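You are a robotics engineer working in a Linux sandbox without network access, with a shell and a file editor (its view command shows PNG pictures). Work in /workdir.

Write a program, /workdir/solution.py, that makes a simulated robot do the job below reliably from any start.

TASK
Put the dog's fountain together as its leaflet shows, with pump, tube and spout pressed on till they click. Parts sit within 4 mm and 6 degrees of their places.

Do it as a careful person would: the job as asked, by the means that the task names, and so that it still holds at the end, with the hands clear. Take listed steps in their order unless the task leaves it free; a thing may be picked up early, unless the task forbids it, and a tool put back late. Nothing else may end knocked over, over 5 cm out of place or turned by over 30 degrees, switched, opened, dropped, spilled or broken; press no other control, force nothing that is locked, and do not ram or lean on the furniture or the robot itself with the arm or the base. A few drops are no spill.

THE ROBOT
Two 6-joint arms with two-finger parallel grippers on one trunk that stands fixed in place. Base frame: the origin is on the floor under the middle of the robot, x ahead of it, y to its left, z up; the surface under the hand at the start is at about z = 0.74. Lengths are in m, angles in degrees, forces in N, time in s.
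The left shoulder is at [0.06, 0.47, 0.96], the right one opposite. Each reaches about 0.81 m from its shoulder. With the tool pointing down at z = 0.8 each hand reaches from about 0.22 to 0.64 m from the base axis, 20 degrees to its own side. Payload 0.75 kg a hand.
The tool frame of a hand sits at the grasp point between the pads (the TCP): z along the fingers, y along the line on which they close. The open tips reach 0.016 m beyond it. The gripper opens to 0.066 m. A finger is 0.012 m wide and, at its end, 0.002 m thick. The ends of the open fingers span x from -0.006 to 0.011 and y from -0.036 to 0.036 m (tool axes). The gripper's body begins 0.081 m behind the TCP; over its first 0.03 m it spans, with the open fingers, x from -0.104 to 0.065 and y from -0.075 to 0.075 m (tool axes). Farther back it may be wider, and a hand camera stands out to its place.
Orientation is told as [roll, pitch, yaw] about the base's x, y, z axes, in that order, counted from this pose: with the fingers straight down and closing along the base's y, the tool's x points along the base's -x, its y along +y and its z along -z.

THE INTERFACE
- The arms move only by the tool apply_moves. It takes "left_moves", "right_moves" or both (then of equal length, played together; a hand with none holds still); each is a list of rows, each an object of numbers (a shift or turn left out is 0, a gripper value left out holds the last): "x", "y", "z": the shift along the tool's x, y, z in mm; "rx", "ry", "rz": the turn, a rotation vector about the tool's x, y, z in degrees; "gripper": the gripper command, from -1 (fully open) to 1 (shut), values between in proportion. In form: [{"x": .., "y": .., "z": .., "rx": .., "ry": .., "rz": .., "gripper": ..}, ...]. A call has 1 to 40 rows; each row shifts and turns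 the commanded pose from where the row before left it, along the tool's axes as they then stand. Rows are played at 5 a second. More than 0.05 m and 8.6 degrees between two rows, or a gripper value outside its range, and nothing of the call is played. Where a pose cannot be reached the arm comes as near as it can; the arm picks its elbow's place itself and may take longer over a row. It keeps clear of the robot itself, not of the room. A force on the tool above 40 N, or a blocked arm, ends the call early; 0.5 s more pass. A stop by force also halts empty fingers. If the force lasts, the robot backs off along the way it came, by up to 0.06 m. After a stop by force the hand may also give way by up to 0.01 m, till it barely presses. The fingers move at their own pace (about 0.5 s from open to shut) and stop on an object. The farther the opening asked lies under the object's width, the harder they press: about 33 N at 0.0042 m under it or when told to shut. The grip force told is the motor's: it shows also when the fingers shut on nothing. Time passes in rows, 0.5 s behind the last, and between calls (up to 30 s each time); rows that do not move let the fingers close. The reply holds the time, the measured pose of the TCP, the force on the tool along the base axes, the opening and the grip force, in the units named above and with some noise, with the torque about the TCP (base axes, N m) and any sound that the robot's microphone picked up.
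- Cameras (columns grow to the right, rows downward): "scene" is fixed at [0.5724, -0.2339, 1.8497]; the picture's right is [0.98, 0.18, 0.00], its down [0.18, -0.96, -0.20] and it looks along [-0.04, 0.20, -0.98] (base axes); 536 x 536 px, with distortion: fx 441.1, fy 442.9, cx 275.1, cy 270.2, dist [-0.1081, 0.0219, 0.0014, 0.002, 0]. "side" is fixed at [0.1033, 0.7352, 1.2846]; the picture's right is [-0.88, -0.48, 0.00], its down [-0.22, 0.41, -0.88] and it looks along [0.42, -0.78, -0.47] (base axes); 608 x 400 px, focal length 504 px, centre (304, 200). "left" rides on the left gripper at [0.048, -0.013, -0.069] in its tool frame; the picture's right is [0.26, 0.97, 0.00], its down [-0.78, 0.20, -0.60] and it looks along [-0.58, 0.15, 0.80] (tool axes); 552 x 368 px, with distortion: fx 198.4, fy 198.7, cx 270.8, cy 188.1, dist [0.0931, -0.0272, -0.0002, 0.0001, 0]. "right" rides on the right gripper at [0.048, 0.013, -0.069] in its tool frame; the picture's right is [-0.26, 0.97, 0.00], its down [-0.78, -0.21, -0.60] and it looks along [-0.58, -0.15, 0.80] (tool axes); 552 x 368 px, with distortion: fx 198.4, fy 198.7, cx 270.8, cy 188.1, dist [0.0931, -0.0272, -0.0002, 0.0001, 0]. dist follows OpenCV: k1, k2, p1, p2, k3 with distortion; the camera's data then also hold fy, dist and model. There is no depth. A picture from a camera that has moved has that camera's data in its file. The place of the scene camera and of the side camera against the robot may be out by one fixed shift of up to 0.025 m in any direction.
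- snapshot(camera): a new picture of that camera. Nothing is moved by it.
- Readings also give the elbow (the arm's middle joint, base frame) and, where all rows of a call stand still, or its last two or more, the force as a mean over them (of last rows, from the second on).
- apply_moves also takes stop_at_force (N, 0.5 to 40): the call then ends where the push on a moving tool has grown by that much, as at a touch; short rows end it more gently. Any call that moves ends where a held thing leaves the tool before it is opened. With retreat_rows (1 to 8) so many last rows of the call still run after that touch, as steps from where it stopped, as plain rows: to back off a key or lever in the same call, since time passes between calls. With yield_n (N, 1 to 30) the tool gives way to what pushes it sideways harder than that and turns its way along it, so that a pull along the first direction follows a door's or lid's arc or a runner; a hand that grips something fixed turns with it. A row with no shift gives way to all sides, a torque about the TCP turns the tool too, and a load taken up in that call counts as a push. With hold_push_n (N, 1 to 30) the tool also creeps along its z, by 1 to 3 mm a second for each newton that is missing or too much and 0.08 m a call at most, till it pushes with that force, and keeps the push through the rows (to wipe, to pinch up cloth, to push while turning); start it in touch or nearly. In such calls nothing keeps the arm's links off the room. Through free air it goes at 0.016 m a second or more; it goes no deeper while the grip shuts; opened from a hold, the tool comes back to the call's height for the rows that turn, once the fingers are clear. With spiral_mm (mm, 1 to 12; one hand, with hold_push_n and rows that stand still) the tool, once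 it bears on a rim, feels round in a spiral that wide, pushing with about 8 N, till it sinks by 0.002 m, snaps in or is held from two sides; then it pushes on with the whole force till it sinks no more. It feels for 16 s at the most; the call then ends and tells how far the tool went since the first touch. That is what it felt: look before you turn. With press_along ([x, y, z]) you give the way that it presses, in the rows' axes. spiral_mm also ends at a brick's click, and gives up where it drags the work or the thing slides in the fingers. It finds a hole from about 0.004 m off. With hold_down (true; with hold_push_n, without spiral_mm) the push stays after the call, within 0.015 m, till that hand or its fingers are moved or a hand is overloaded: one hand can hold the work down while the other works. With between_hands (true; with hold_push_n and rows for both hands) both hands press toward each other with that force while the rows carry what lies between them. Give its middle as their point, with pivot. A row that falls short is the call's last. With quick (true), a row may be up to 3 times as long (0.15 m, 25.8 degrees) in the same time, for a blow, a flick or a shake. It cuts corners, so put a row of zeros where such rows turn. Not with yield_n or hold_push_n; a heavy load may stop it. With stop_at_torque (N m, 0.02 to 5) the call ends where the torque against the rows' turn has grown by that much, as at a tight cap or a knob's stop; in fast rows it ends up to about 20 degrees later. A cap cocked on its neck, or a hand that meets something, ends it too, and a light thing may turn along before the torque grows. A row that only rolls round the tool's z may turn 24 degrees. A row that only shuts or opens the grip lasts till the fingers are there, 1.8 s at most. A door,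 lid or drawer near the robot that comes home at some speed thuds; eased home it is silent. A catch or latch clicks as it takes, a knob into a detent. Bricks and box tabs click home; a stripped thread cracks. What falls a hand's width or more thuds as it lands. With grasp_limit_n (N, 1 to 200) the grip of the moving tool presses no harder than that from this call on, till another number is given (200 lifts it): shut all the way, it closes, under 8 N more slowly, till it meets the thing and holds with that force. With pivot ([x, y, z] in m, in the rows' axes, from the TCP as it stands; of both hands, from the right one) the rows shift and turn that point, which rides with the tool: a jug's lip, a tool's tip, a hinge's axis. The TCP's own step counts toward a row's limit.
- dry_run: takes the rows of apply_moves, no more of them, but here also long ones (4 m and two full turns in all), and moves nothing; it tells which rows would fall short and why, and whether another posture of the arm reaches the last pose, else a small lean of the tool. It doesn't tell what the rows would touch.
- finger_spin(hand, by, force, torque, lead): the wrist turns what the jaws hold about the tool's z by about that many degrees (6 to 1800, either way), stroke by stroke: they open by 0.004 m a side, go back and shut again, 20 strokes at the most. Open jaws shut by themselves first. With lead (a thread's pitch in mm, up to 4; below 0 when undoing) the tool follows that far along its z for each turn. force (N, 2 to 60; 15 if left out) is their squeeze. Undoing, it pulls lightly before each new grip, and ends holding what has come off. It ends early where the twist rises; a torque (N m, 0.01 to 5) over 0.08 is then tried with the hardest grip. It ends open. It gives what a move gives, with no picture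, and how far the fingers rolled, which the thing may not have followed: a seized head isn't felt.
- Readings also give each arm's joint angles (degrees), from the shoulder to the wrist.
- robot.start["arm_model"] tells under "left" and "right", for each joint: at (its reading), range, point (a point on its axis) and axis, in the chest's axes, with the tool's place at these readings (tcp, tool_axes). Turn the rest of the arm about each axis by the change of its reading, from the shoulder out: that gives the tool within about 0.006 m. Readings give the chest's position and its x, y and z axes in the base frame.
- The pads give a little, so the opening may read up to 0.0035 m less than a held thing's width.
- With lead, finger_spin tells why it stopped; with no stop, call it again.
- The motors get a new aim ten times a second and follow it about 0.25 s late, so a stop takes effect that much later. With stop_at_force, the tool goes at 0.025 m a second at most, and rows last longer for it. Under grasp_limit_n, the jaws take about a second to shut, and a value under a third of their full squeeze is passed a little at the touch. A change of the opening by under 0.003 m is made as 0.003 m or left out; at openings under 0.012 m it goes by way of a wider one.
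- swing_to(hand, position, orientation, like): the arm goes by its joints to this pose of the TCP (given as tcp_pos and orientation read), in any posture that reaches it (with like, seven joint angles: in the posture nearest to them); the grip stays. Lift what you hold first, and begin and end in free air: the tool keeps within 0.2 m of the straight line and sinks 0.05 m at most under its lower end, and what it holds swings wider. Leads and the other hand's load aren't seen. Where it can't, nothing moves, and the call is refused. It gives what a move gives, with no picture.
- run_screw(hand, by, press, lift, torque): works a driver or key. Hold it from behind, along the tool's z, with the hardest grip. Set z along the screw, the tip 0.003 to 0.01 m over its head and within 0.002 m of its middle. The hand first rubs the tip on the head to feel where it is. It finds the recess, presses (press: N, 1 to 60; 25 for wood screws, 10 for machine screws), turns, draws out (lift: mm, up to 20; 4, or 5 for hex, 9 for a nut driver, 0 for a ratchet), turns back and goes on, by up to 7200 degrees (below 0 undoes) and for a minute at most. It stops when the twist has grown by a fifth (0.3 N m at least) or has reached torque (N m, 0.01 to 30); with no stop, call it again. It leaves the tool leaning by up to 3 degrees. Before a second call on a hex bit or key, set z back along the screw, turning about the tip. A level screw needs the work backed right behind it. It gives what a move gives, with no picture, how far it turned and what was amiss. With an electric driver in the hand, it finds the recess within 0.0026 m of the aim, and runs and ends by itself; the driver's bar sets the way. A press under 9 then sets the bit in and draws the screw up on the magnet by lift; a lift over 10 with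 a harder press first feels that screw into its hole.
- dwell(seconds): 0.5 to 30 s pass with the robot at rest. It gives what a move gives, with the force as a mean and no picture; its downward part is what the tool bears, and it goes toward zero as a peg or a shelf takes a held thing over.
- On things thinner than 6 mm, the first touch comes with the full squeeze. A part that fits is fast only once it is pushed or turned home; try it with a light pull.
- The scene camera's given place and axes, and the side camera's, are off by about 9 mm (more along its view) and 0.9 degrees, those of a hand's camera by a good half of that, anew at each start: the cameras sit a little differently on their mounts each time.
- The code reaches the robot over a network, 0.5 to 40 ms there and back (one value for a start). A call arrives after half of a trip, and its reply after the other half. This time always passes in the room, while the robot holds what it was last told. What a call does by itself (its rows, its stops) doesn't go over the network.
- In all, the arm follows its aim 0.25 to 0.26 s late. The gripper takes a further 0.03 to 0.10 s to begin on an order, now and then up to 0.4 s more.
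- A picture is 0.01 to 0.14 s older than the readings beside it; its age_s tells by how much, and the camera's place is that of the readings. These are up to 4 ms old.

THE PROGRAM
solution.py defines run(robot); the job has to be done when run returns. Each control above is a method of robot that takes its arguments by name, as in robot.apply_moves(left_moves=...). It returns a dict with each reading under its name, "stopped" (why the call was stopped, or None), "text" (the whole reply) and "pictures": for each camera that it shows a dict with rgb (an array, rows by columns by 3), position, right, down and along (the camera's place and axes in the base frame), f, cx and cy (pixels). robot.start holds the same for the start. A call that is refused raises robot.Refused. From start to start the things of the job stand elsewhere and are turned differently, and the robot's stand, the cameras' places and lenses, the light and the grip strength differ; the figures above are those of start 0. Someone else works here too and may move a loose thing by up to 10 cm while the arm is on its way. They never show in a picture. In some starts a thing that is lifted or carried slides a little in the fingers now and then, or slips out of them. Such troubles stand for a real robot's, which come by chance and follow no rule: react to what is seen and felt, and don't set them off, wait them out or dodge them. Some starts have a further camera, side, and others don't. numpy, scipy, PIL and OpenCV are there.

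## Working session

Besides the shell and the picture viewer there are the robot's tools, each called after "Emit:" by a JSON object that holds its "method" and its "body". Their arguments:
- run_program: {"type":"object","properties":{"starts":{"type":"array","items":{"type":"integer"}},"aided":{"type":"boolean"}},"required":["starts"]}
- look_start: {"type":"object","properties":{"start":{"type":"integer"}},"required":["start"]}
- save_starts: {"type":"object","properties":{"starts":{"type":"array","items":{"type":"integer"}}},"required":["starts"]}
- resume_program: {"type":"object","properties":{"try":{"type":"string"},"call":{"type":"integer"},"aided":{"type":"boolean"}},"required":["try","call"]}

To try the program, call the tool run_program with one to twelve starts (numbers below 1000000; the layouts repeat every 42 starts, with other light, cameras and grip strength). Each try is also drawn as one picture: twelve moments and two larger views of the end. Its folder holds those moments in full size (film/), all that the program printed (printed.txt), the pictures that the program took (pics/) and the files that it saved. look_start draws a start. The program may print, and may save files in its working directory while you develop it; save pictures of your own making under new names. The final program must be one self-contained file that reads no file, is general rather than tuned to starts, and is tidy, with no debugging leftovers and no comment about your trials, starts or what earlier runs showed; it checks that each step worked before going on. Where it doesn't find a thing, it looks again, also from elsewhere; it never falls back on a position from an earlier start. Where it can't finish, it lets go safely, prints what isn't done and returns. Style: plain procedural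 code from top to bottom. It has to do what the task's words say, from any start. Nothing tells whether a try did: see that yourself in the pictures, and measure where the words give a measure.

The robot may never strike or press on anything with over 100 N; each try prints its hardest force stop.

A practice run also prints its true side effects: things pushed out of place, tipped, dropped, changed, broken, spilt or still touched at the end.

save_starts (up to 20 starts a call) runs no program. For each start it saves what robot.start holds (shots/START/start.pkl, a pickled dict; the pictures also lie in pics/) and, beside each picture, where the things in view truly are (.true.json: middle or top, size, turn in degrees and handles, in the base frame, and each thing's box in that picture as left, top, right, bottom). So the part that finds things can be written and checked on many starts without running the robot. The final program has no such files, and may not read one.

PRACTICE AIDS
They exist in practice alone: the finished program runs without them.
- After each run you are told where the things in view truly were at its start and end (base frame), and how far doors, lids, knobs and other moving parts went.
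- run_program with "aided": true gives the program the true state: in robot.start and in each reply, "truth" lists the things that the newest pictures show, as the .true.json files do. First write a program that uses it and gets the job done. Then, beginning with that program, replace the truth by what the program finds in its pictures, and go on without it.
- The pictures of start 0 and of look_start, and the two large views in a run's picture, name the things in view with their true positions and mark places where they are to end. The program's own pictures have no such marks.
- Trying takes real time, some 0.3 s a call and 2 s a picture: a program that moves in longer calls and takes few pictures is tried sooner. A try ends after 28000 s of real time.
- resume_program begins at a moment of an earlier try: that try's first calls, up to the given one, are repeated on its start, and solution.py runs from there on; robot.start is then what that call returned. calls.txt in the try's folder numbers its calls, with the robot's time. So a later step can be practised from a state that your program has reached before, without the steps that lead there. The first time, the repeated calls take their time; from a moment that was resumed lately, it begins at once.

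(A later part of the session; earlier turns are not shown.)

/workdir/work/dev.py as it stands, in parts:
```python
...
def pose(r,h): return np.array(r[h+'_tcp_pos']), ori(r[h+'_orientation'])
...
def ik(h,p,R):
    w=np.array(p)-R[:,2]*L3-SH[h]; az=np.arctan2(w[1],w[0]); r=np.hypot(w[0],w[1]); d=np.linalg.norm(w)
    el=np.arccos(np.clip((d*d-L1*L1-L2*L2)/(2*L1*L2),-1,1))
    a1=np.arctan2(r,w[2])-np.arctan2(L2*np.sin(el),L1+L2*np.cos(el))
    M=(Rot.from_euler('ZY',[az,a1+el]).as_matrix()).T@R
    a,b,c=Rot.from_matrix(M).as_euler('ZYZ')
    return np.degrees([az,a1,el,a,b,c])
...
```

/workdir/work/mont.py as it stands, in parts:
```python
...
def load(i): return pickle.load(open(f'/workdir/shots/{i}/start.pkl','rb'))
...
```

View /workdir/work/a.png

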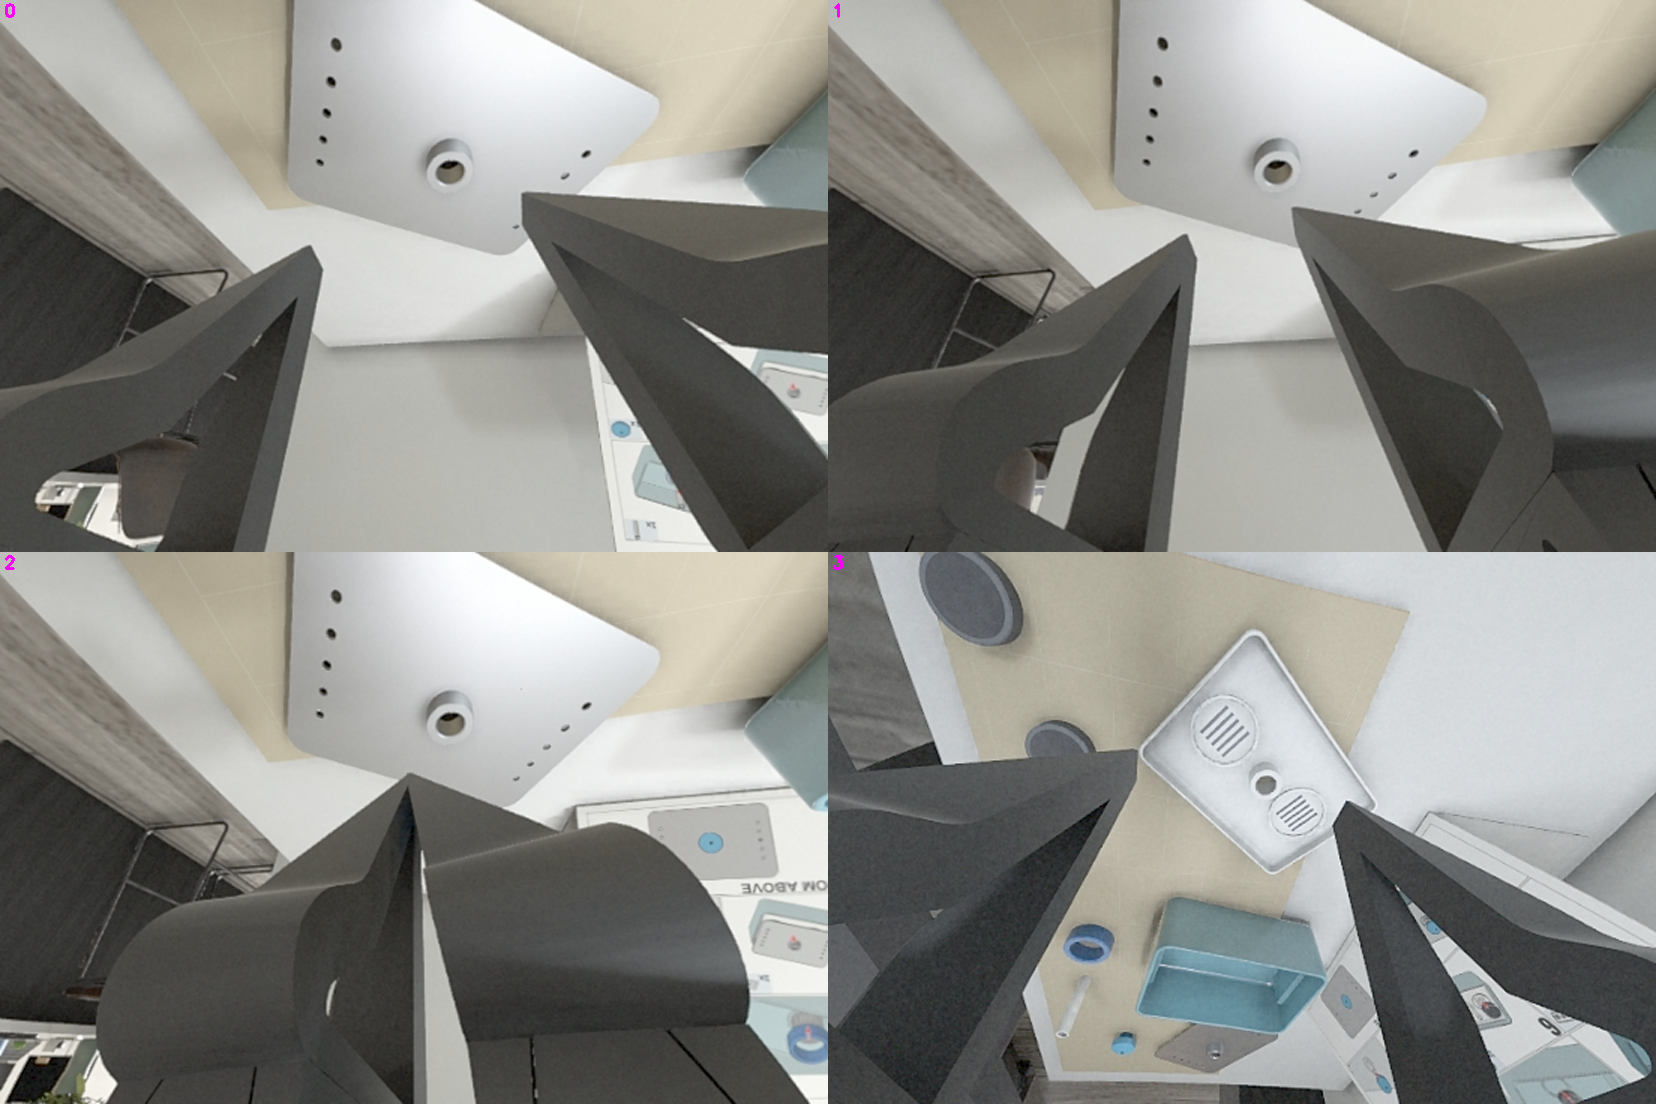

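```bash
cd /workdir; cat > work/t.py <<'EOF'
import sys; sys.path.insert(0,'work')
from dev import *
import matplotlib
EOF
python3 work/t.py 2>&1 | tail -1; cat > work/t.py <<'EOF'
import sys; sys.path.insert(0,'work')
from dev import *
np.set_printoptions(precision=2,suppress=True,linewidth=170,floatmode='fixed',sign=' ')
for f in ('007_start11','007_start10'):
  d=pickle.load(open(f'runs/{f}/data.pkl','rb'))
  for hand,tg in (('right','plate'),('left','tray')):
    L=[l for l in d['log'] if l[0]==tg]; rows=[]
    for a,b in zip(L,L[1:]):
        qa=ik(hand,a[2],a[3]); qb=ik(hand,b[2],b[3])
        mid=ik(hand,a[2]*.1+b[2]*.9,Rot.from_matrix([a[3],b[3]]).mean([.1,.9]).as_matrix())
        q=ik(hand,*pose(b[4],hand)); rows.append((qb-mid,q-qb,qb))
    dq,e,q=map(np.array,zip(*rows))
    print(f,hand)
    for j in range(6):
        up=dq[:,j]>0.25; dn=dq[:,j]<-0.25
        print('  j',j,'up %.2f+-%.2f'%(e[up,j].mean(),e[up,j].std()),'down %.2f+-%.2f'%(e[dn,j].mean(),e[dn,j].std()), 'corr a1', np.corrcoef(e[up,j],q[up,1])[0,1].round(2), np.corrcoef(e[dn,j],q[dn,1])[0,1].round(2),'corr dq', np.corrcoef(e[up,j],dq[up,j])[0,1].round(2), np.corrcoef(e[dn,j],dq[dn,j])[0,1].round(2))
o=np.argsort(q[:,1])
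print(np.c_[q[o,1],dq[o,1],e[o,1],q[o,1]+q[o,2],dq[o,2],e[o,2]])
EOF
python3 work/t.py
```

```text
ModuleNotFoundError: No module named 'matplotlib'
007_start11 right
  j 0 up -0.35+-0.14 down -0.15+-0.16 corr a1 0.42 -0.23 corr dq 0.07 -0.03
  j 1 up -0.28+-0.29 down 0.95+-0.28 corr a1 0.39 0.84 corr dq -0.3 0.42
  j 2 up -0.43+-0.34 down 0.64+-0.35 corr a1 -0.84 -0.24 corr dq 0.49 -0.34
  j 3 up 1.18+-0.80 down 0.96+-0.31 corr a1 -0.62 0.09 corr dq 0.57 0.19
  j 4 up 0.02+-0.24 down 0.14+-0.30 corr a1 0.14 0.68 corr dq -0.36 0.2
  j 5 up -0.55+-0.34 down -0.39+-0.70 corr a1 0.0 0.57 corr dq 0.6 0.67
007_start11 left
  j 0 up -0.25+-0.22 down 0.20+-0.16 corr a1 0.02 -0.42 corr dq -0.63 -0.26
  j 1 up -0.08+-0.27 down 0.52+-0.20 corr a1 0.26 0.93 corr dq 0.16 0.62
  j 2 up -0.38+-0.15 down 0.26+-0.34 corr a1 0.24 -0.61 corr dq -0.52 0.45
  j 3 up -0.48+-0.66 down -0.41+-0.34 corr a1 0.14 0.51 corr dq 0.04 0.34
  j 4 up 0.11+-0.28 down 0.32+-0.24 corr a1 0.64 0.5 corr dq -0.01 -0.04
  j 5 up 0.07+-0.40 down 0.72+-0.65 corr a1 -0.67 -0.65 corr dq -0.01 0.04
007_start10 right
  j 0 up -0.33+-0.21 down -0.02+-0.15 corr a1 -0.27 -0.57 corr dq 0.36 -0.39
  j 1 up -0.35+-0.22 down 0.76+-0.23 corr a1 0.43 0.77 corr dq -0.18 0.15
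  j 2 up -0.02+-0.22 down 0.66+-0.26 corr a1 -0.41 0.18 corr dq 0.15 -0.14
  j 3 up 1.02+-0.45 down 1.04+-0.29 corr a1 -0.68 0.13 corr dq 0.65 -0.17
  j 4 up 0.06+-0.27 down 0.06+-0.24 corr a1 -0.13 0.03 corr dq -0.08 0.16
  j 5 up -0.63+-0.35 down -0.09+-0.42 corr a1 0.33 0.41 corr dq 0.08 0.61
007_start10 left
  j 0 up -0.15+-0.15 down 0.23+-0.21 corr a1 0.06 -0.43 corr dq -0.62 0.27
  j 1 up -0.02+-0.30 down 0.86+-0.38 corr a1 -0.26 0.85 corr dq -0.44 0.43
  j 2 up -0.54+-0.26 down 0.35+-0.30 corr a1 -0.67 -0.09 corr dq 0.37 -0.5
  j 3 up -1.06+-0.76 down -0.95+-0.39 corr a1 0.55 0.77 corr dq -0.35 0.46
  j 4 up 0.16+-0.18 down 0.12+-0.31 corr a1 0.1 0.1 corr dq -0.3 -0.23
  j 5 up 0.31+-0.44 down 1.12+-0.88 corr a1 -0.73 -0.65 corr dq 0.31 -0.08
[[ -0.39  -3.36   0.29 132.44   4.13  -0.26]
 [  5.61  -2.79   0.78 132.52   6.00  -0.42]
 [  5.64  -1.88   0.39 131.62   3.73  -0.44]
 [ 14.24   1.27  -0.21 128.10  -1.65   0.54]
 [ 14.61  -0.25   0.89 128.73   0.80  -0.37]
 [ 16.18  -0.16   0.52 118.92   1.57  -0.51]
 [ 17.08   0.27   0.88 128.11   1.71  -0.55]
 [ 17.88  -0.42   0.67 123.10   1.47  -0.35]
 [ 18.36  -2.13   1.00 119.51   2.99  -0.54]
 [ 18.46  -1.16   0.88 123.82   2.11  -0.37]
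 [ 20.16   0.57   0.08 123.93  -0.94   0.46]
 [ 21.59   1.28   0.11 109.70  -2.37   0.30]
 [ 22.80  -2.14   1.10 121.07   3.49  -0.60]
 [ 25.47  -0.35   0.96 110.87   0.34  -0.69]
 [ 27.37  -0.98   1.65 104.89   0.98  -1.32]
 [ 27.54   2.33  -0.31 113.41  -4.20   0.45]
 [ 27.56   0.08   1.00 103.37  -0.50   0.58]
 [ 27.70   0.88  -0.10 115.93  -1.54   0.37]
 [ 28.98   2.60  -0.13 106.59  -5.00   0.47]
 [ 29.27   0.83  -0.36 111.63  -1.86   0.52]
 [ 32.38   1.87   0.03 116.52  -2.39   0.14]
 [ 35.04   1.94  -0.02 108.92  -3.80   0.20]
 [ 36.51   3.71  -0.32 107.62  -6.32   0.57]
 [ 37.72   1.62   0.43 103.87  -2.69  -0.40]
 [ 37.99   1.97  -0.00 112.22  -1.95   0.06]
 [ 43.05   0.73  -0.18 108.24  -0.66   0.24]
 [ 43.31   1.87  -0.06 109.18  -2.23   0.14]
 [ 47.87   1.91   0.09 103.18  -3.22   0.25]
 [ 49.12   5.16  -0.27  94.31  -9.58   1.11]]
```

```bash
cd /workdir; ls; ls work runs; cat work/dev.py; cat solution.py
```

```text
pics
runs
shots
solution.py
start0
work
runs:
003_start22
004_start0
005_start0
006_start11
006_start3
007_start10
007_start11

work:
__pycache__
a.png
b.png
basin.pkl
cal_007_start10.pkl
cal_007_start11.pkl
calfit.py
dev.py
fit.py
geo.py
list.txt
m0.png
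m12.png
m18.png
m24.png
m6.png
mont.py
o1.txt
plate.pkl
poses1.pkl
sheet.py
t.py
tray.pkl
import numpy as np, pickle, os
from scipy.spatial.transform import Rotation as Rot
R0=np.diag([-1.,1,-1])
def ori(rpy): return Rot.from_euler('xyz',rpy,degrees=True).as_matrix()@R0
def rpy(R): return Rot.from_matrix(R@R0).as_euler('xyz',degrees=True)
def pose(r,h): return np.array(r[h+'_tcp_pos']), ori(r[h+'_orientation'])
class S: pass
def out(*a):
    with open('log.txt','a') as f: print(*a,file=f)
S.log=[]; S.shots=[]
def begin(robot):
    S.robot=robot; S.r=robot.start
    S.cmd={h:pose(S.r,h) for h in ('left','right')}
    S.model=robot.start.get('arm_model')
    S.truth=robot.start.get('truth')
def thing(n,k=0): return [t for t in S.truth if n in t['name']][k]
def rows_to(h,p,R,step=0.03,astep=6,n=None):
    p0,Ra=S.cmd[h]; p=np.array(p,float)
    rv=Rot.from_matrix(Ra.T@R).as_rotvec()
    n=n or max(1,int(np.ceil(max(np.linalg.norm(p-p0)/step,np.degrees(np.linalg.norm(rv))/astep))))
    rows=[]; Rc=Ra
    for i in range(n):
        d=Rc.T@(p-p0)/n*1000; a=np.degrees(rv)/n
        rows.append(dict(x=d[0],y=d[1],z=d[2],rx=a[0],ry=a[1],rz=a[2]))
        Rc=Rc@Rot.from_rotvec(rv/n).as_matrix()
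    S.cmd[h]=(p,R)
    return [{k:float(v) for k,v in r.items()} for r in rows]
def note(h,tag):
    r=S.r; p,R=pose(r,h); pc,Rc=S.cmd[h]
    out(f"{tag:10s} t={r['time_s']:.1f} {h[0]} p={p} rpy={r[h+'_orientation']} err={np.round((p-pc)*1000,1)} {np.round(np.degrees(Rot.from_matrix(R@Rc.T).as_rotvec()),1)} F={r[h+'_wrist_force']} w={r[h+'_gripper_width']} g={r[h+'_grip_force']} {r['stopped'] or ''} {r.get('sound','')}")
    S.log.append((tag,h,pc.copy(),Rc.copy(),{k:v for k,v in r.items() if k not in('pictures',)}))
def move(h,rows,tag='move',**kw):
    for i in range(0,len(rows),40):
        S.r=S.robot.apply_moves(**{h+'_moves':rows[i:i+40]},**kw)
    note(h,tag); return S.r
def goto(h,p,R,tag='goto',step=0.03,astep=6,still=0,**kw):
    return move(h,rows_to(h,p,R,step,astep)+[{}]*still,tag,**kw)
def grip(h,g,**kw): return move(h,[{'gripper':g}],'grip',**kw)
def dwell(h,s):
    S.r=S.robot.dwell(seconds=s); note(h,'dwell'); return S.r
def snap(c,tag=''):
    o=S.robot.snapshot(camera=c); p=o['pictures'][c]
    if 'truth' in o: S.truth_now=o['truth']
    S.shots.append(dict(tag=tag,cam=c,pic=p,r={k:v for k,v in S.r.items() if k not in ('pictures',)},truth=o.get('truth')))
    return p
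def save():
    pickle.dump(dict(log=S.log,shots=S.shots,model=S.model,truth=S.truth),open('data.pkl','wb'))
SH={'left':np.array([0.06,0.47,0.96]),'right':np.array([0.06,-0.47,0.96])}
L1,L2,L3=0.3058,0.3,0.1997
def azim(h,p): return np.degrees(np.arctan2(p[1]-SH[h][1],p[0]-SH[h][0]))
def stretch(h,p,R): return np.linalg.norm(np.array(p)-R[:,2]*L3-SH[h])
def reach(h,p,R): return stretch(h,p,R)<0.598
def Rz(a): return Rot.from_euler('z',a,degrees=True).as_matrix()
def Ry(a): return Rot.from_euler('y',a,degrees=True).as_matrix()
def Rx(a): return Rot.from_euler('x',a,degrees=True).as_matrix()
def lean(az,tilt,spin=0): return Rz(az)@Ry(-tilt)@Rz(spin)@R0
def ik(h,p,R):
    w=np.array(p)-R[:,2]*L3-SH[h]; az=np.arctan2(w[1],w[0]); r=np.hypot(w[0],w[1]); d=np.linalg.norm(w)
    el=np.arccos(np.clip((d*d-L1*L1-L2*L2)/(2*L1*L2),-1,1))
    a1=np.arctan2(r,w[2])-np.arctan2(L2*np.sin(el),L1+L2*np.cos(el))
    M=(Rot.from_euler('ZY',[az,a1+el]).as_matrix()).T@R
    a,b,c=Rot.from_matrix(M).as_euler('ZYZ')
    return np.degrees([az,a1,el,a,b,c])
def fk(h,q):
    az,a1,el,a,b,c=np.radians(q)
    A=Rot.from_euler('ZY',[az,a1]).as_matrix(); B=Rot.from_euler('ZY',[az,a1+el]).as_matrix(); R=B@Rot.from_euler('ZYZ',[a,b,c]).as_matrix()
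    return SH[h]+A[:,2]*L1+B[:,2]*L2+R[:,2]*L3,R
import sys; sys.path.insert(0,'/workdir/work')
from dev import *
def run(robot):
    begin(robot)
    try:
        def park(h): 
            s=1 if h=='left' else -1
            goto(h,[0.30,0.55*s,1.03],lean(0,0),step=0.045)
        park('left')
        h='right'; p=np.array([0.40,-0.05,0.88]); az=azim(h,p); R=lean(az,0); A=Rz(az)
        goto(h,p+[0,0,0.03],R); goto(h,p,R,tag='down')
        for i in range(10): dwell(h,0.5)
        for name,d in (('rad',[1,0,0]),('tan',[0,1,0]),('z',[0,0,1])):
            for m in (0.008,-0.008,0.002,-0.002):
                p=p+A@np.array(d)*m
                goto(h,p,R,tag=f'{name}{m}')
                for i in range(5): dwell(h,0.5)
                move(h,[{}],'zero')
        goto(h,[0.35,-0.3,0.95],R)
        rng=np.random.default_rng(1)
        for h,n in (('right','plate'),('left','tray')):
            t=thing(n); c=np.array(t['centre']); k=0
            while k<30:
                az=azim(h,c)
                R=Rz(az)@Ry(-rng.uniform(-10,35))@Rx(rng.uniform(-15,15))@Rz(rng.uniform(-80,80))@R0
                p=c-(R@[-0.35+rng.uniform(-.3,.3),rng.uniform(-.4,.4),1])*rng.uniform(0.10,0.20)
                if p[2]<0.88 or p[0]>0.62 or stretch(h,p,R)>0.58: continue
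                if max(stretch(h,S.cmd[h][0]*(1-a)+p*a,Rot.from_matrix([S.cmd[h][1],R]).mean([1-a,a]).as_matrix()) for a in (.25,.5,.75))>0.59: continue
                goto(h,p,R,still=4,tag=n,step=0.04,astep=8); snap(h,n); k+=1
            for g in (-0.5,0,0.5,1,-1):
                grip(h,g); dwell(h,0.5); snap(h,'fingers')
            park(h)
    finally: save()
```

View /workdir/start0/pics/000_scene.png

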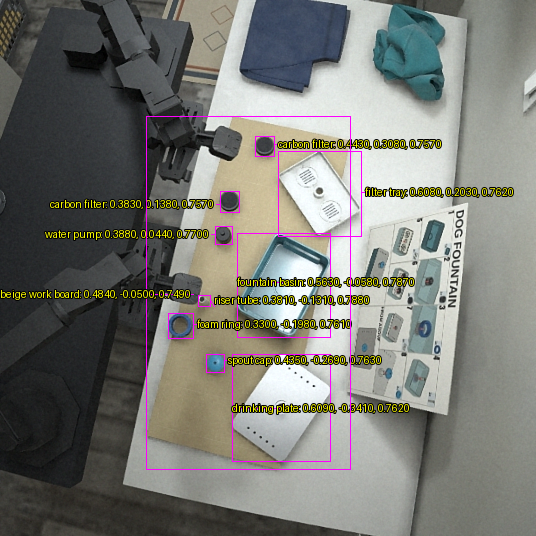

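View /workdir/start0/pics/000_side.png

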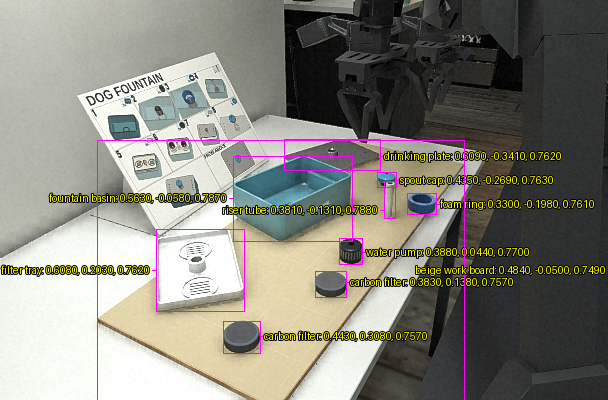

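```bash
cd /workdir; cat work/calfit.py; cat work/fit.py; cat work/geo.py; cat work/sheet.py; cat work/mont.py
```

```text
import sys; sys.path.insert(0,'/workdir/work')
from fit import *
from dev import ik, SH, L1, L2, L3
def mount(h):
    s=1 if h=='right' else -1
    R=np.array([[-0.256*s,0.9667,0],[-0.776,-0.2055*s,-0.5962],[-0.5764,-0.1526*s,0.8028]]).T
    u,_,v=np.linalg.svd(R); return np.array([0.0479,0.0128*s,-0.0696]),u@v
E=lambda v: Rot.from_rotvec(v).as_matrix()
names=['q1','q2','q3','q4','q5','q6','mrx','mry','mrz','mx','my','mz','bx','by','bz','brx','bry','c2','c3','c5','l1','l2','l3','trx','try','oyaw','s2','s3','s5','s4','s6']
def model(h,q,x):
    P=dict(zip(names,x)); az,a1,el,a,b,c=np.radians(q)
    r1=L1*np.sin(a1); r2=L2*np.sin(a1+el); r3=L3*np.sin(a1+el+b)
    d=np.array([P['q1'],P['q2']+P['c2']*(r1+.7*r2+.3*r3)+P['s2']*(a1-.8),P['q3']+P['c3']*(r2+.4*r3)+P['s3']*(el-1),P['q4']+P['s4']*a,P['q5']+P['c5']*r3+P['s5']*(b-1),P['q6']+P['s6']*c])
    az,a1,el,a,b,c=np.radians(q)+d
    B0=E([P['brx'],P['bry'],0])
    A=B0@Rot.from_euler('ZY',[az,a1]).as_matrix(); B=B0@Rot.from_euler('ZY',[az,a1+el]).as_matrix(); R=B@Rot.from_euler('ZYZ',[a,b,c]).as_matrix()
    p=SH[h]+[P['bx'],P['by'],P['bz']]+A[:,2]*(L1+P['l1'])+B[:,2]*(L2+P['l2'])+R[:,2]*(L3+P['l3'])
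    mp,mR=mount(h)
    return p+R@(mp+[P['mx'],P['my'],P['mz']]), R@E([P['mrx'],P['mry'],P['mrz']])@mR
def run(f,h,free):
    D=pickle.load(open(f'/workdir/work/cal_{f}.pkl','rb'))[h]; D=[o for o in D if o[0]>0.72*np.median([o[0] for o in D])]
    mp,mR=mount(h); data=[]
    for sc,R,t,pr,Rr,tt,r in D:
        Rt=Rr@mR.T; q=ik(h,pr-Rt@mp,Rt); c=np.array(tt['centre']); c[2]=.75; data.append((q,R,t,c,tt['yaw']))
    idx=[names.index(n) for n in free]
    def res(y,raw=False):
        x=np.zeros(len(names)); x[idx]=y; out=[]
        for q,R,t,c,yaw in data:
            p,Rc=model(h,q,x); Ro=Rz(yaw+np.degrees(x[names.index('oyaw')]))
            out.append(np.r_[(p+Rc@t-c)*1000,np.degrees(Rot.from_matrix(Rc@R@Ro.T).as_rotvec())*3])
        return np.array(out) if raw else np.r_[np.ravel(out),y*np.where(np.array([n[0] in 'bl' and len(n)==2 or n in('mx','my','mz') for n in free]),20,3)]
    r=least_squares(res,np.zeros(len(idx)),loss='soft_l1',f_scale=0.5,x_scale=1e-3)
    e=res(r.x,True); print(f,h,len(D),'mad mm',(np.median(np.abs(e[:,:3]),0)*1.48).round(2),'deg',(np.median(np.abs(e[:,3:]),0)*1.48/3).round(2))
    print('    ',' '.join(f"{n}={(v*1000 if (n[0] in 'bl' and len(n)==2) or n in('mx','my','mz') else np.degrees(v)):.1f}" for n,v in zip(free,r.x)))
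if __name__=='__main__':
    base=['q1','q2','q3','q4','q5','q6','mrx','mry','mx','my','mz','oyaw']
    for extra in ([],['bx','by','bz'],['bx','by','bz','c2','c3','c5'],['bx','by','bz','brx','bry','c2','c3','c5','l1','l2','s4','s5','s6']):
        print(extra)
        for f in ('007_start11','007_start10'):
            for h in ('right','left'): run(f,h,base+extra)
import numpy as np, cv2, pickle, sys
from scipy.spatial.transform import Rotation as Rot
from scipy.optimize import least_squares
from scipy.ndimage import map_coordinates
from PIL import Image
from sheet import sheet
np.set_printoptions(precision=4,suppress=True,linewidth=170)
def camR(p): 
    R=np.array([p['right'],p['down'],p['along']]).T
    u,_,v=np.linalg.svd(R); return u@v
def projc(p,V):
    z=np.maximum(V[...,2],1e-4); x=V[...,0]/z; y=V[...,1]/z
    k1,k2,p1,p2,k3=p.get('dist',np.zeros(5)); r2=np.minimum(x*x+y*y,3.5)
    k=1+k1*r2+k2*r2*r2
    return np.stack([p['cx']+p['f']*(x*k+2*p1*x*y+p2*(r2+2*x*x)),p['cy']+p.get('fy',p['f'])*(y*k+p1*(r2+2*y*y)+2*p2*x*y)],-1)
def rays(p,uv):
    K=np.array([[p['f'],0,p['cx']],[0,p.get('fy',p['f']),p['cy']],[0,0,1]])
    q=cv2.undistortPointsIter(np.array(uv,float).reshape(-1,1,2),K,np.array(p.get('dist',np.zeros(5)),float),None,None,(3,50,1e-8)).reshape(-1,2)
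    return np.c_[q,np.ones(len(q))]
def Rz(a): return Rot.from_euler('z',a,degrees=True).as_matrix()
def circle(r,z,c=(0,0),n=48,a0=0,a1=360):
    a=np.radians(np.linspace(a0,a1,n,endpoint=False))
    return np.c_[c[0]+r*np.cos(a),c[1]+r*np.sin(a),np.full(n,z)], np.c_[-np.sin(a),np.cos(a),0*a]
def line(a,b,n=10):
    a=np.array(a,float); b=np.array(b,float); t=(np.arange(n)+.5)/n
    return a+t[:,None]*(b-a), np.tile((b-a)/np.linalg.norm(b-a),(n,1))
def join(*cs): return np.vstack([c[0] for c in cs]),np.vstack([c[1] for c in cs])
def rrect(a,b,r,z,n=30):
    cs=[]
    for k,(sx,sy) in enumerate(((1,1),(-1,1),(-1,-1),(1,-1))):
        cs.append(circle(r,z,(sx*(a-r),sy*(b-r)),6,90*k+7.5,90*k+97.5))
    cs+= [line((a,-b+r,z),(a,b-r,z),n*2//3),line((a-r,b,z),(-a+r,b,z),n),line((-a,b-r,z),(-a,-b+r,z),n*2//3),line((-a+r,-b,z),(a-r,-b,z),n)]
    return join(*cs)
def fingermask(pic):
    im=cv2.GaussianBlur(pic['rgb'],(0,0),1.5).astype(int)
    m=((im.max(2)<60)&(im.max(2)-im.min(2)<14)).astype(np.uint8)
    m=cv2.morphologyEx(m,cv2.MORPH_OPEN,np.ones((5,5),np.uint8))
    n,l=cv2.connectedComponents(m); keep=set(l[-1])|set(l[130:,0])|set(l[130:,-1]); keep.discard(0)
    m=np.isin(l,list(keep)).astype(np.uint8); m[:105]=0
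    return cv2.dilate(m,np.ones((9,9),np.uint8))
def prep(pic,mask=True):
    im=np.log(pic['rgb'].astype(np.float32)+15)
    pic['im']=cv2.GaussianBlur(im,(0,0),0.7); pic['mask']=fingermask(pic) if mask else np.zeros(im.shape[:2],np.uint8)
    pic['lin']=cv2.GaussianBlur(pic['rgb'].astype(np.float32),(0,0),0.6)/100
def search(pic,uv,nrm,rng,pol=None,key='lin'):
    s=np.arange(-rng-1,rng+1.01,0.5); P=(uv[:,None]+s[None,:,None]*nrm[:,None]).astype(np.float32)
    v=cv2.remap(pic[key],P[...,0],P[...,1],cv2.INTER_CUBIC,borderMode=cv2.BORDER_REPLICATE)
    d=v[:,2:]-v[:,:-2]; g=np.linalg.norm(d,axis=2); s=s[1:-1]
    if pol is not None: g=np.where(d.sum(2)*pol[:,None]>=0,g,0)
    gw=g*np.exp(-0.5*(s/(rng*0.8))**2)
    pk=np.zeros_like(g,bool); pk[:,1:-1]=(g[:,1:-1]>=g[:,2:])&(g[:,1:-1]>g[:,:-2])
    i=np.clip((gw*pk).argmax(1),1,len(s)-2); k=np.arange(len(i))
    a,b,c=g[k,i-1],g[k,i],g[k,i+1]
    off=s[i]+0.5*np.clip(0.5*(a-c)/np.minimum(a-2*b+c,-1e-9),-.5,.5)
    q=uv+off[:,None]*nrm; H,W=pic['mask'].shape
    ins=(uv[:,0]>2)&(uv[:,0]<W-3)&(uv[:,1]>2)&(uv[:,1]<H-3)
    ok=ins&pk[k,i]&(b>0.03)&(pic['mask'][np.clip(q[:,1],0,H-1).astype(int),np.clip(q[:,0],0,W-1).astype(int)]==0)
    return q,ok,b
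def apply(pose,x):
    R,t=pose; return Rot.from_rotvec(x[:3]).as_matrix()@R, t+x[3:6]
def bundle(pics,poses,model,par,free,rngs=(12,8,5,3,2,2),dof=None,verbose=True):
    par=dict(par); poses=list(poses)
    for rng in rngs:
        obs=[]
        for pic,(R,t) in zip(pics,poses):
            eye=-R.T@t
            m=model(par,eye); X,T=m[:2]; vis=m[2] if len(m)>2 else np.ones(len(X),bool); pol=m[3] if len(m)>3 else None
            V=X@R.T+t; uv=projc(pic,V); tt=projc(pic,V+1e-4*T@R.T)-uv; tt/=np.linalg.norm(tt,axis=1,keepdims=True)+1e-12
            n=np.c_[tt[:,1],-tt[:,0]]
            q,ok,g=search(pic,uv,n,rng,pol); ok&=vis&(V[:,2]>0.02)&(np.hypot(V[:,0],V[:,1])<1.7*V[:,2])
            obs.append((q[ok],n[ok],ok,eye))
        def res(x):
            p=dict(par); p.update({k:par[k]+x[i] for i,k in enumerate(free)}); out=[]
            for j,(pic,pose,(q,n,ok,eye)) in enumerate(zip(pics,poses,obs)):
                y=x[len(free)+6*j:len(free)+6*j+6]
                R,t=apply(pose,y); X=model(p,eye)[0][ok]
                out.append(((projc(pic,X@R.T+t)-q)*n).sum(1)); out.append(y[:3]*(1 if dof is None else dof))
            return np.concatenate(out)
        r=least_squares(res,np.zeros(len(free)+6*len(pics)),loss='cauchy',f_scale=max(0.3,rng/6),x_scale=np.r_[[1e-3]*len(free),([1e-2]*3+[1e-3]*3)*len(pics)],max_nfev=12,diff_step=None)
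        x=r.x; par.update({k:par[k]+x[i] for i,k in enumerate(free)})
        poses=[apply(p,x[len(free)+6*j:len(free)+6*j+6]) for j,p in enumerate(poses)]
    if verbose: print('med res',np.median(np.abs(r.fun)),'n',len(r.fun),{k:round(par[k]*1000,2) for k in free})
    return par,poses
def overlay(pic,pose,m,z=2,crop=None):
    R,t=pose; im=cv2.resize((255*(pic['rgb']/255.)**0.75).astype(np.uint8),None,fx=z,fy=z,interpolation=cv2.INTER_CUBIC)
    X=m[0][m[2]] if len(m)>2 else m[0]
    V=X@R.T+t; V=V[(V[:,2]>0.02)&(np.hypot(V[:,0],V[:,1])<1.8*V[:,2])]
    for u,v in (projc(pic,V)+.5)*z-.5: cv2.circle(im,(int(u*16),int(v*16)),14,(255,0,0),-1,cv2.LINE_AA,4)
    return im
def initial(s,name,k=0):
    t=[t for t in s['truth'] if name in t['name']][k]; p=s['pic']; Rc=camR(p)
    c=np.array(t['centre']); c[2]=t['foot_top_z'][0]
    return Rc.T@Rz(t['yaw']), Rc.T@(c-p['position'])
def rectify(pic,pose,z,ext=(0.115,0.085),res=0.00025):
    R,t=pose; x,y=np.meshgrid(np.arange(-ext[0],ext[0],res),np.arange(-ext[1],ext[1],res))
    V=np.stack([x,y,0*x+z],-1)@R.T+t; uv=projc(pic,V).astype(np.float32); uv[(V[...,2]<0.01)|(np.hypot(V[...,0],V[...,1])>1.8*V[...,2])]=-9
    im=cv2.remap((255*(pic['rgb']/255.)**0.75).astype(np.uint8),uv[...,0],uv[...,1],cv2.INTER_CUBIC)
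    for v in np.arange(-0.11,0.111,0.01):
        for w in np.arange(-0.08,0.081,0.01):
            cv2.circle(im,(int(round((v+ext[0])/res)),int(round((w+ext[1])/res))),2 if abs(v)<1e-6 or abs(w)<1e-6 else 1,(255,0,0),-1)
    return im
import sys; sys.path.insert(0,'/workdir/work')
from fit import *
def pack(items):
    X=np.vstack([i[0][0] for i in items]); T=np.vstack([i[0][1] for i in items])
    vis=np.concatenate([np.ones(len(i[0][0]),bool) if i[2] is None else i[2] for i in items]); pol=np.concatenate([np.full(len(i[0][0]),i[1]) for i in items])
    return X,T,vis,pol
def facing(c,eye):
    n=np.c_[c[1][:,1],-c[1][:,0]]; v=(eye-c[0])[:,:2]
    return (n*v).sum(1)/np.linalg.norm(eye-c[0],axis=1)
def plate(p,eye):
    o=rrect(.106,.076,p['r'],.010); it=[(o,0,facing(o,eye)<0)]
    for sx in (-1,1):
        for k in range(-2,3): it.append((circle(p['hr'],.010+p['hz'],(sx*p['hx'],k*p['hy']),8),-1,None))
    it+=[(circle(p['co'],p['cz'],n=24),0,None),(circle(p['ci'],p['cz'],n=24),-1,None)]
    return pack(it)
PL=dict(r=.0164,hr=.0027,hx=.085,hy=.018,hz=0.,co=.0157,ci=.0101,cz=.025)
def tray(p,eye):
    o=rrect(.098,.068,p['r'],p['rz']); it=[(o,0,facing(o,eye)<0.0)]
    i=rrect(.098-p['w'],.068-p['w'],p['r']-p['w'],p['rz']); it.append((i,-1,facing(i,eye)<-0.1))
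    for sx in (-1,1):
        for k in range(-2,3):
            x=sx*p['px']+k*p['sp']; w=p['sw']; l=p['sl']; z=p['sz']
            it+=[(line((x+w,-l*.8,z),(x+w,l*.8,z),4),-1,None),(line((x-w,l*.8,z),(x-w,-l*.8,z),4),-1,None),(line((x+w,l,z),(x-w,l,z),1),-1,None),(line((x-w,-l,z),(x+w,-l,z),1),-1,None)]
        c=circle(p['pr'],p['pz'],(sx*p['px'],0),32); it.append((c,-1,facing(c,eye)<-0.1))
    it+=[(circle(p['co'],p['cz'],n=24),0,None),(circle(p['ci'],p['cz'],n=24),-1,None)]
    return pack(it)
TR=dict(r=.011,rz=.0178,w=.00225,px=.056,sp=.007,sw=.0015,sl=.016,sz=.0049,pr=.028,pz=.0065,co=.015,ci=.0094,cz=.024)
def basin(p,eye):
    rr=0.0015
    o=rrect(.105-rr,.075-rr,p['r'],.075-rr); v=eye-o[0]; n=np.cross(o[1],v); n/=np.linalg.norm(n,axis=1,keepdims=True); o=(o[0]+rr*n,o[1])
    it=[(o,0,facing(o,eye)<0.0)]
    c=circle(p['si'],p['sz'],n=40); it.append((c,-1,facing(c,eye)<0))
    return pack(it)
BA=dict(r=.016,si=.021,sz=.008)
def score(pic,pose,m):
    R,t=pose; X,T,vis,pol=m
    V=X@R.T+t; uv=projc(pic,V); tt=projc(pic,V+1e-4*T@R.T)-uv; tt/=np.linalg.norm(tt,axis=1,keepdims=True)+1e-12
    n=np.c_[tt[:,1],-tt[:,0]]; q,ok,g=search(pic,uv,n,2,pol); ok&=vis&(V[:,2]>.02)
    return (np.minimum(g,0.25)/0.25*ok*np.exp(-(((q-uv)*n).sum(1)/0.8)**2)).sum()
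def coarse(pic,pose,model,par,span=0.02):
    R,t=pose; X,T,vis,pol=model(par,-R.T@t); X,T,pol=X[vis],T[vis],pol[vis]
    g=pic['lin']; gx=cv2.Sobel(g,-1,1,0)/4; gy=cv2.Sobel(g,-1,0,1)/4
    ch=[]
    for a in np.arange(8)*np.pi/8:
        e=np.minimum(np.linalg.norm(gx*np.cos(a)+gy*np.sin(a),axis=2),0.3)*(pic['mask']==0); ch.append(cv2.GaussianBlur(e,(0,0),1.5))
    ch=np.array(ch); ch-=ch.mean(0)*0.7
    V=X@R.T+t; uv=projc(pic,V); tt=projc(pic,V+1e-4*T@R.T)-uv; k=np.round(np.arctan2(-tt[:,0],tt[:,1])/(np.pi/8)).astype(int)%8
    s=np.arange(-span,span+1e-6,0.002); D=np.stack(np.meshgrid(s,s,np.arange(-.012,.0121,.003)),-1).reshape(-1,3); best=[]
    for rz in (-2,0,2):
        R2=Rot.from_rotvec([0,0,np.radians(rz)]).as_matrix()@R
        W=(X@R2.T+t)[None]+D[:,None]; u=np.round(projc(pic,W)).astype(int); ok=(u[...,0]>=0)&(u[...,0]<552)&(u[...,1]>=0)&(u[...,1]<368)&(W[...,2]>.02)
        sc=(ch[k[None],u[...,1].clip(0,367),u[...,0].clip(0,551)]*ok).sum(1)
        for i in np.argsort(-sc)[:1]: best.append((R2,t+D[i]))
    out=[]
    for b in best:
        _,ps=bundle([pic],[b],model,par,[],rngs=(8,5,3,2),dof=20,verbose=False); R,t=ps[0]
        out.append((score(pic,ps[0],model(par,-R.T@t)),ps[0]))
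    return max(out,key=lambda o:o[0])
if __name__=='__main__':
    name=sys.argv[1]; model,par={'plate':(plate,PL),'tray':(tray,TR),'basin':(basin,BA)}[name]
    S=[s for f in ('006_start3','006_start11','005_start0') for s in pickle.load(open(f'runs/{f}/data.pkl','rb'))['shots'] if s['tag']==name]
    pics=[s['pic'] for s in S]
    for p in pics: prep(p)
    cs=[coarse(s['pic'],initial(s,name),model,par) for s in S]; print([int(c[0]) for c in cs])
    par,poses=bundle(pics,[c[1] for c in cs],model,par,list(par),rngs=(4,3,2,2))
    pickle.dump((S,poses,par),open(f'work/{name}.pkl','wb'))
    sheet([overlay(p,q,model(par,-q[0].T@q[1]),1)[:280,30:530] for p,q in zip(pics,poses)][:20],'work/a.png',4,size=(400,224))
import pickle, sys, numpy as np, cv2
from PIL import Image
def sheet(ims,path,cols=3,labels=None,size=None):
    size=size or (ims[0].shape[1],ims[0].shape[0])
    ims=[cv2.resize(np.ascontiguousarray(i),size,interpolation=cv2.INTER_CUBIC) for i in ims]
    for k,i in enumerate(ims): cv2.putText(i,str(labels[k] if labels else k),(4,16),0,0.55,(255,0,255),2)
    while len(ims)%cols: ims.append(np.zeros_like(ims[0]))
    Image.fromarray(np.vstack([np.hstack(ims[i:i+cols]) for i in range(0,len(ims),cols)])).save(path)
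if __name__=='__main__':
    d=pickle.load(open(sys.argv[1]+'/data.pkl','rb'))
    idx=eval(sys.argv[2]); cols=int(sys.argv[3]) if len(sys.argv)>3 else 3
    crop=eval(sys.argv[4]) if len(sys.argv)>4 else None
    z=float(sys.argv[5]) if len(sys.argv)>5 else 1
    idx=[i for i in idx if i<len(d['shots'])]
    ims=[d['shots'][i]['pic']['rgb'] for i in idx]
    if crop: ims=[i[crop[1]:crop[3],crop[0]:crop[2]] for i in ims]
    sheet(ims,'/workdir/work/a.png',cols,[f"{i} {d['shots'][i]['tag']}" for i in idx],(int(ims[0].shape[1]*z),int(ims[0].shape[0]*z)))
import pickle, json, numpy as np, cv2, sys
from PIL import Image
def load(i): return pickle.load(open(f'/workdir/shots/{i}/start.pkl','rb'))
def truth(i,c='scene'): return json.load(open(f'/workdir/shots/{i}/pics/000_{c}.true.json'))['things']
if __name__=='__main__':
    for k in range(0,30,6):
        ims=[load(i)['pictures']['scene']['rgb'] for i in range(k,k+6)]
        print([im.shape for im in ims])
        ims=[cv2.resize(im,(536,536)) for im in ims]
        Image.fromarray(np.vstack([np.hstack(ims[:3]),np.hstack(ims[3:])])).save(f'/workdir/work/m{k}.png')
    for i in range(30):
        s=load(i)
        print(i,list(s['pictures']), s['left_tcp_pos'], s['right_tcp_pos'], s['chest position'], s['pictures']['scene']['position'], s['pictures']['scene']['f'])
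        for t in truth(i): print('   ',t['name'],t['centre'],t['size'],t['yaw'],t['tilt'],t['foot_top_z'])
```

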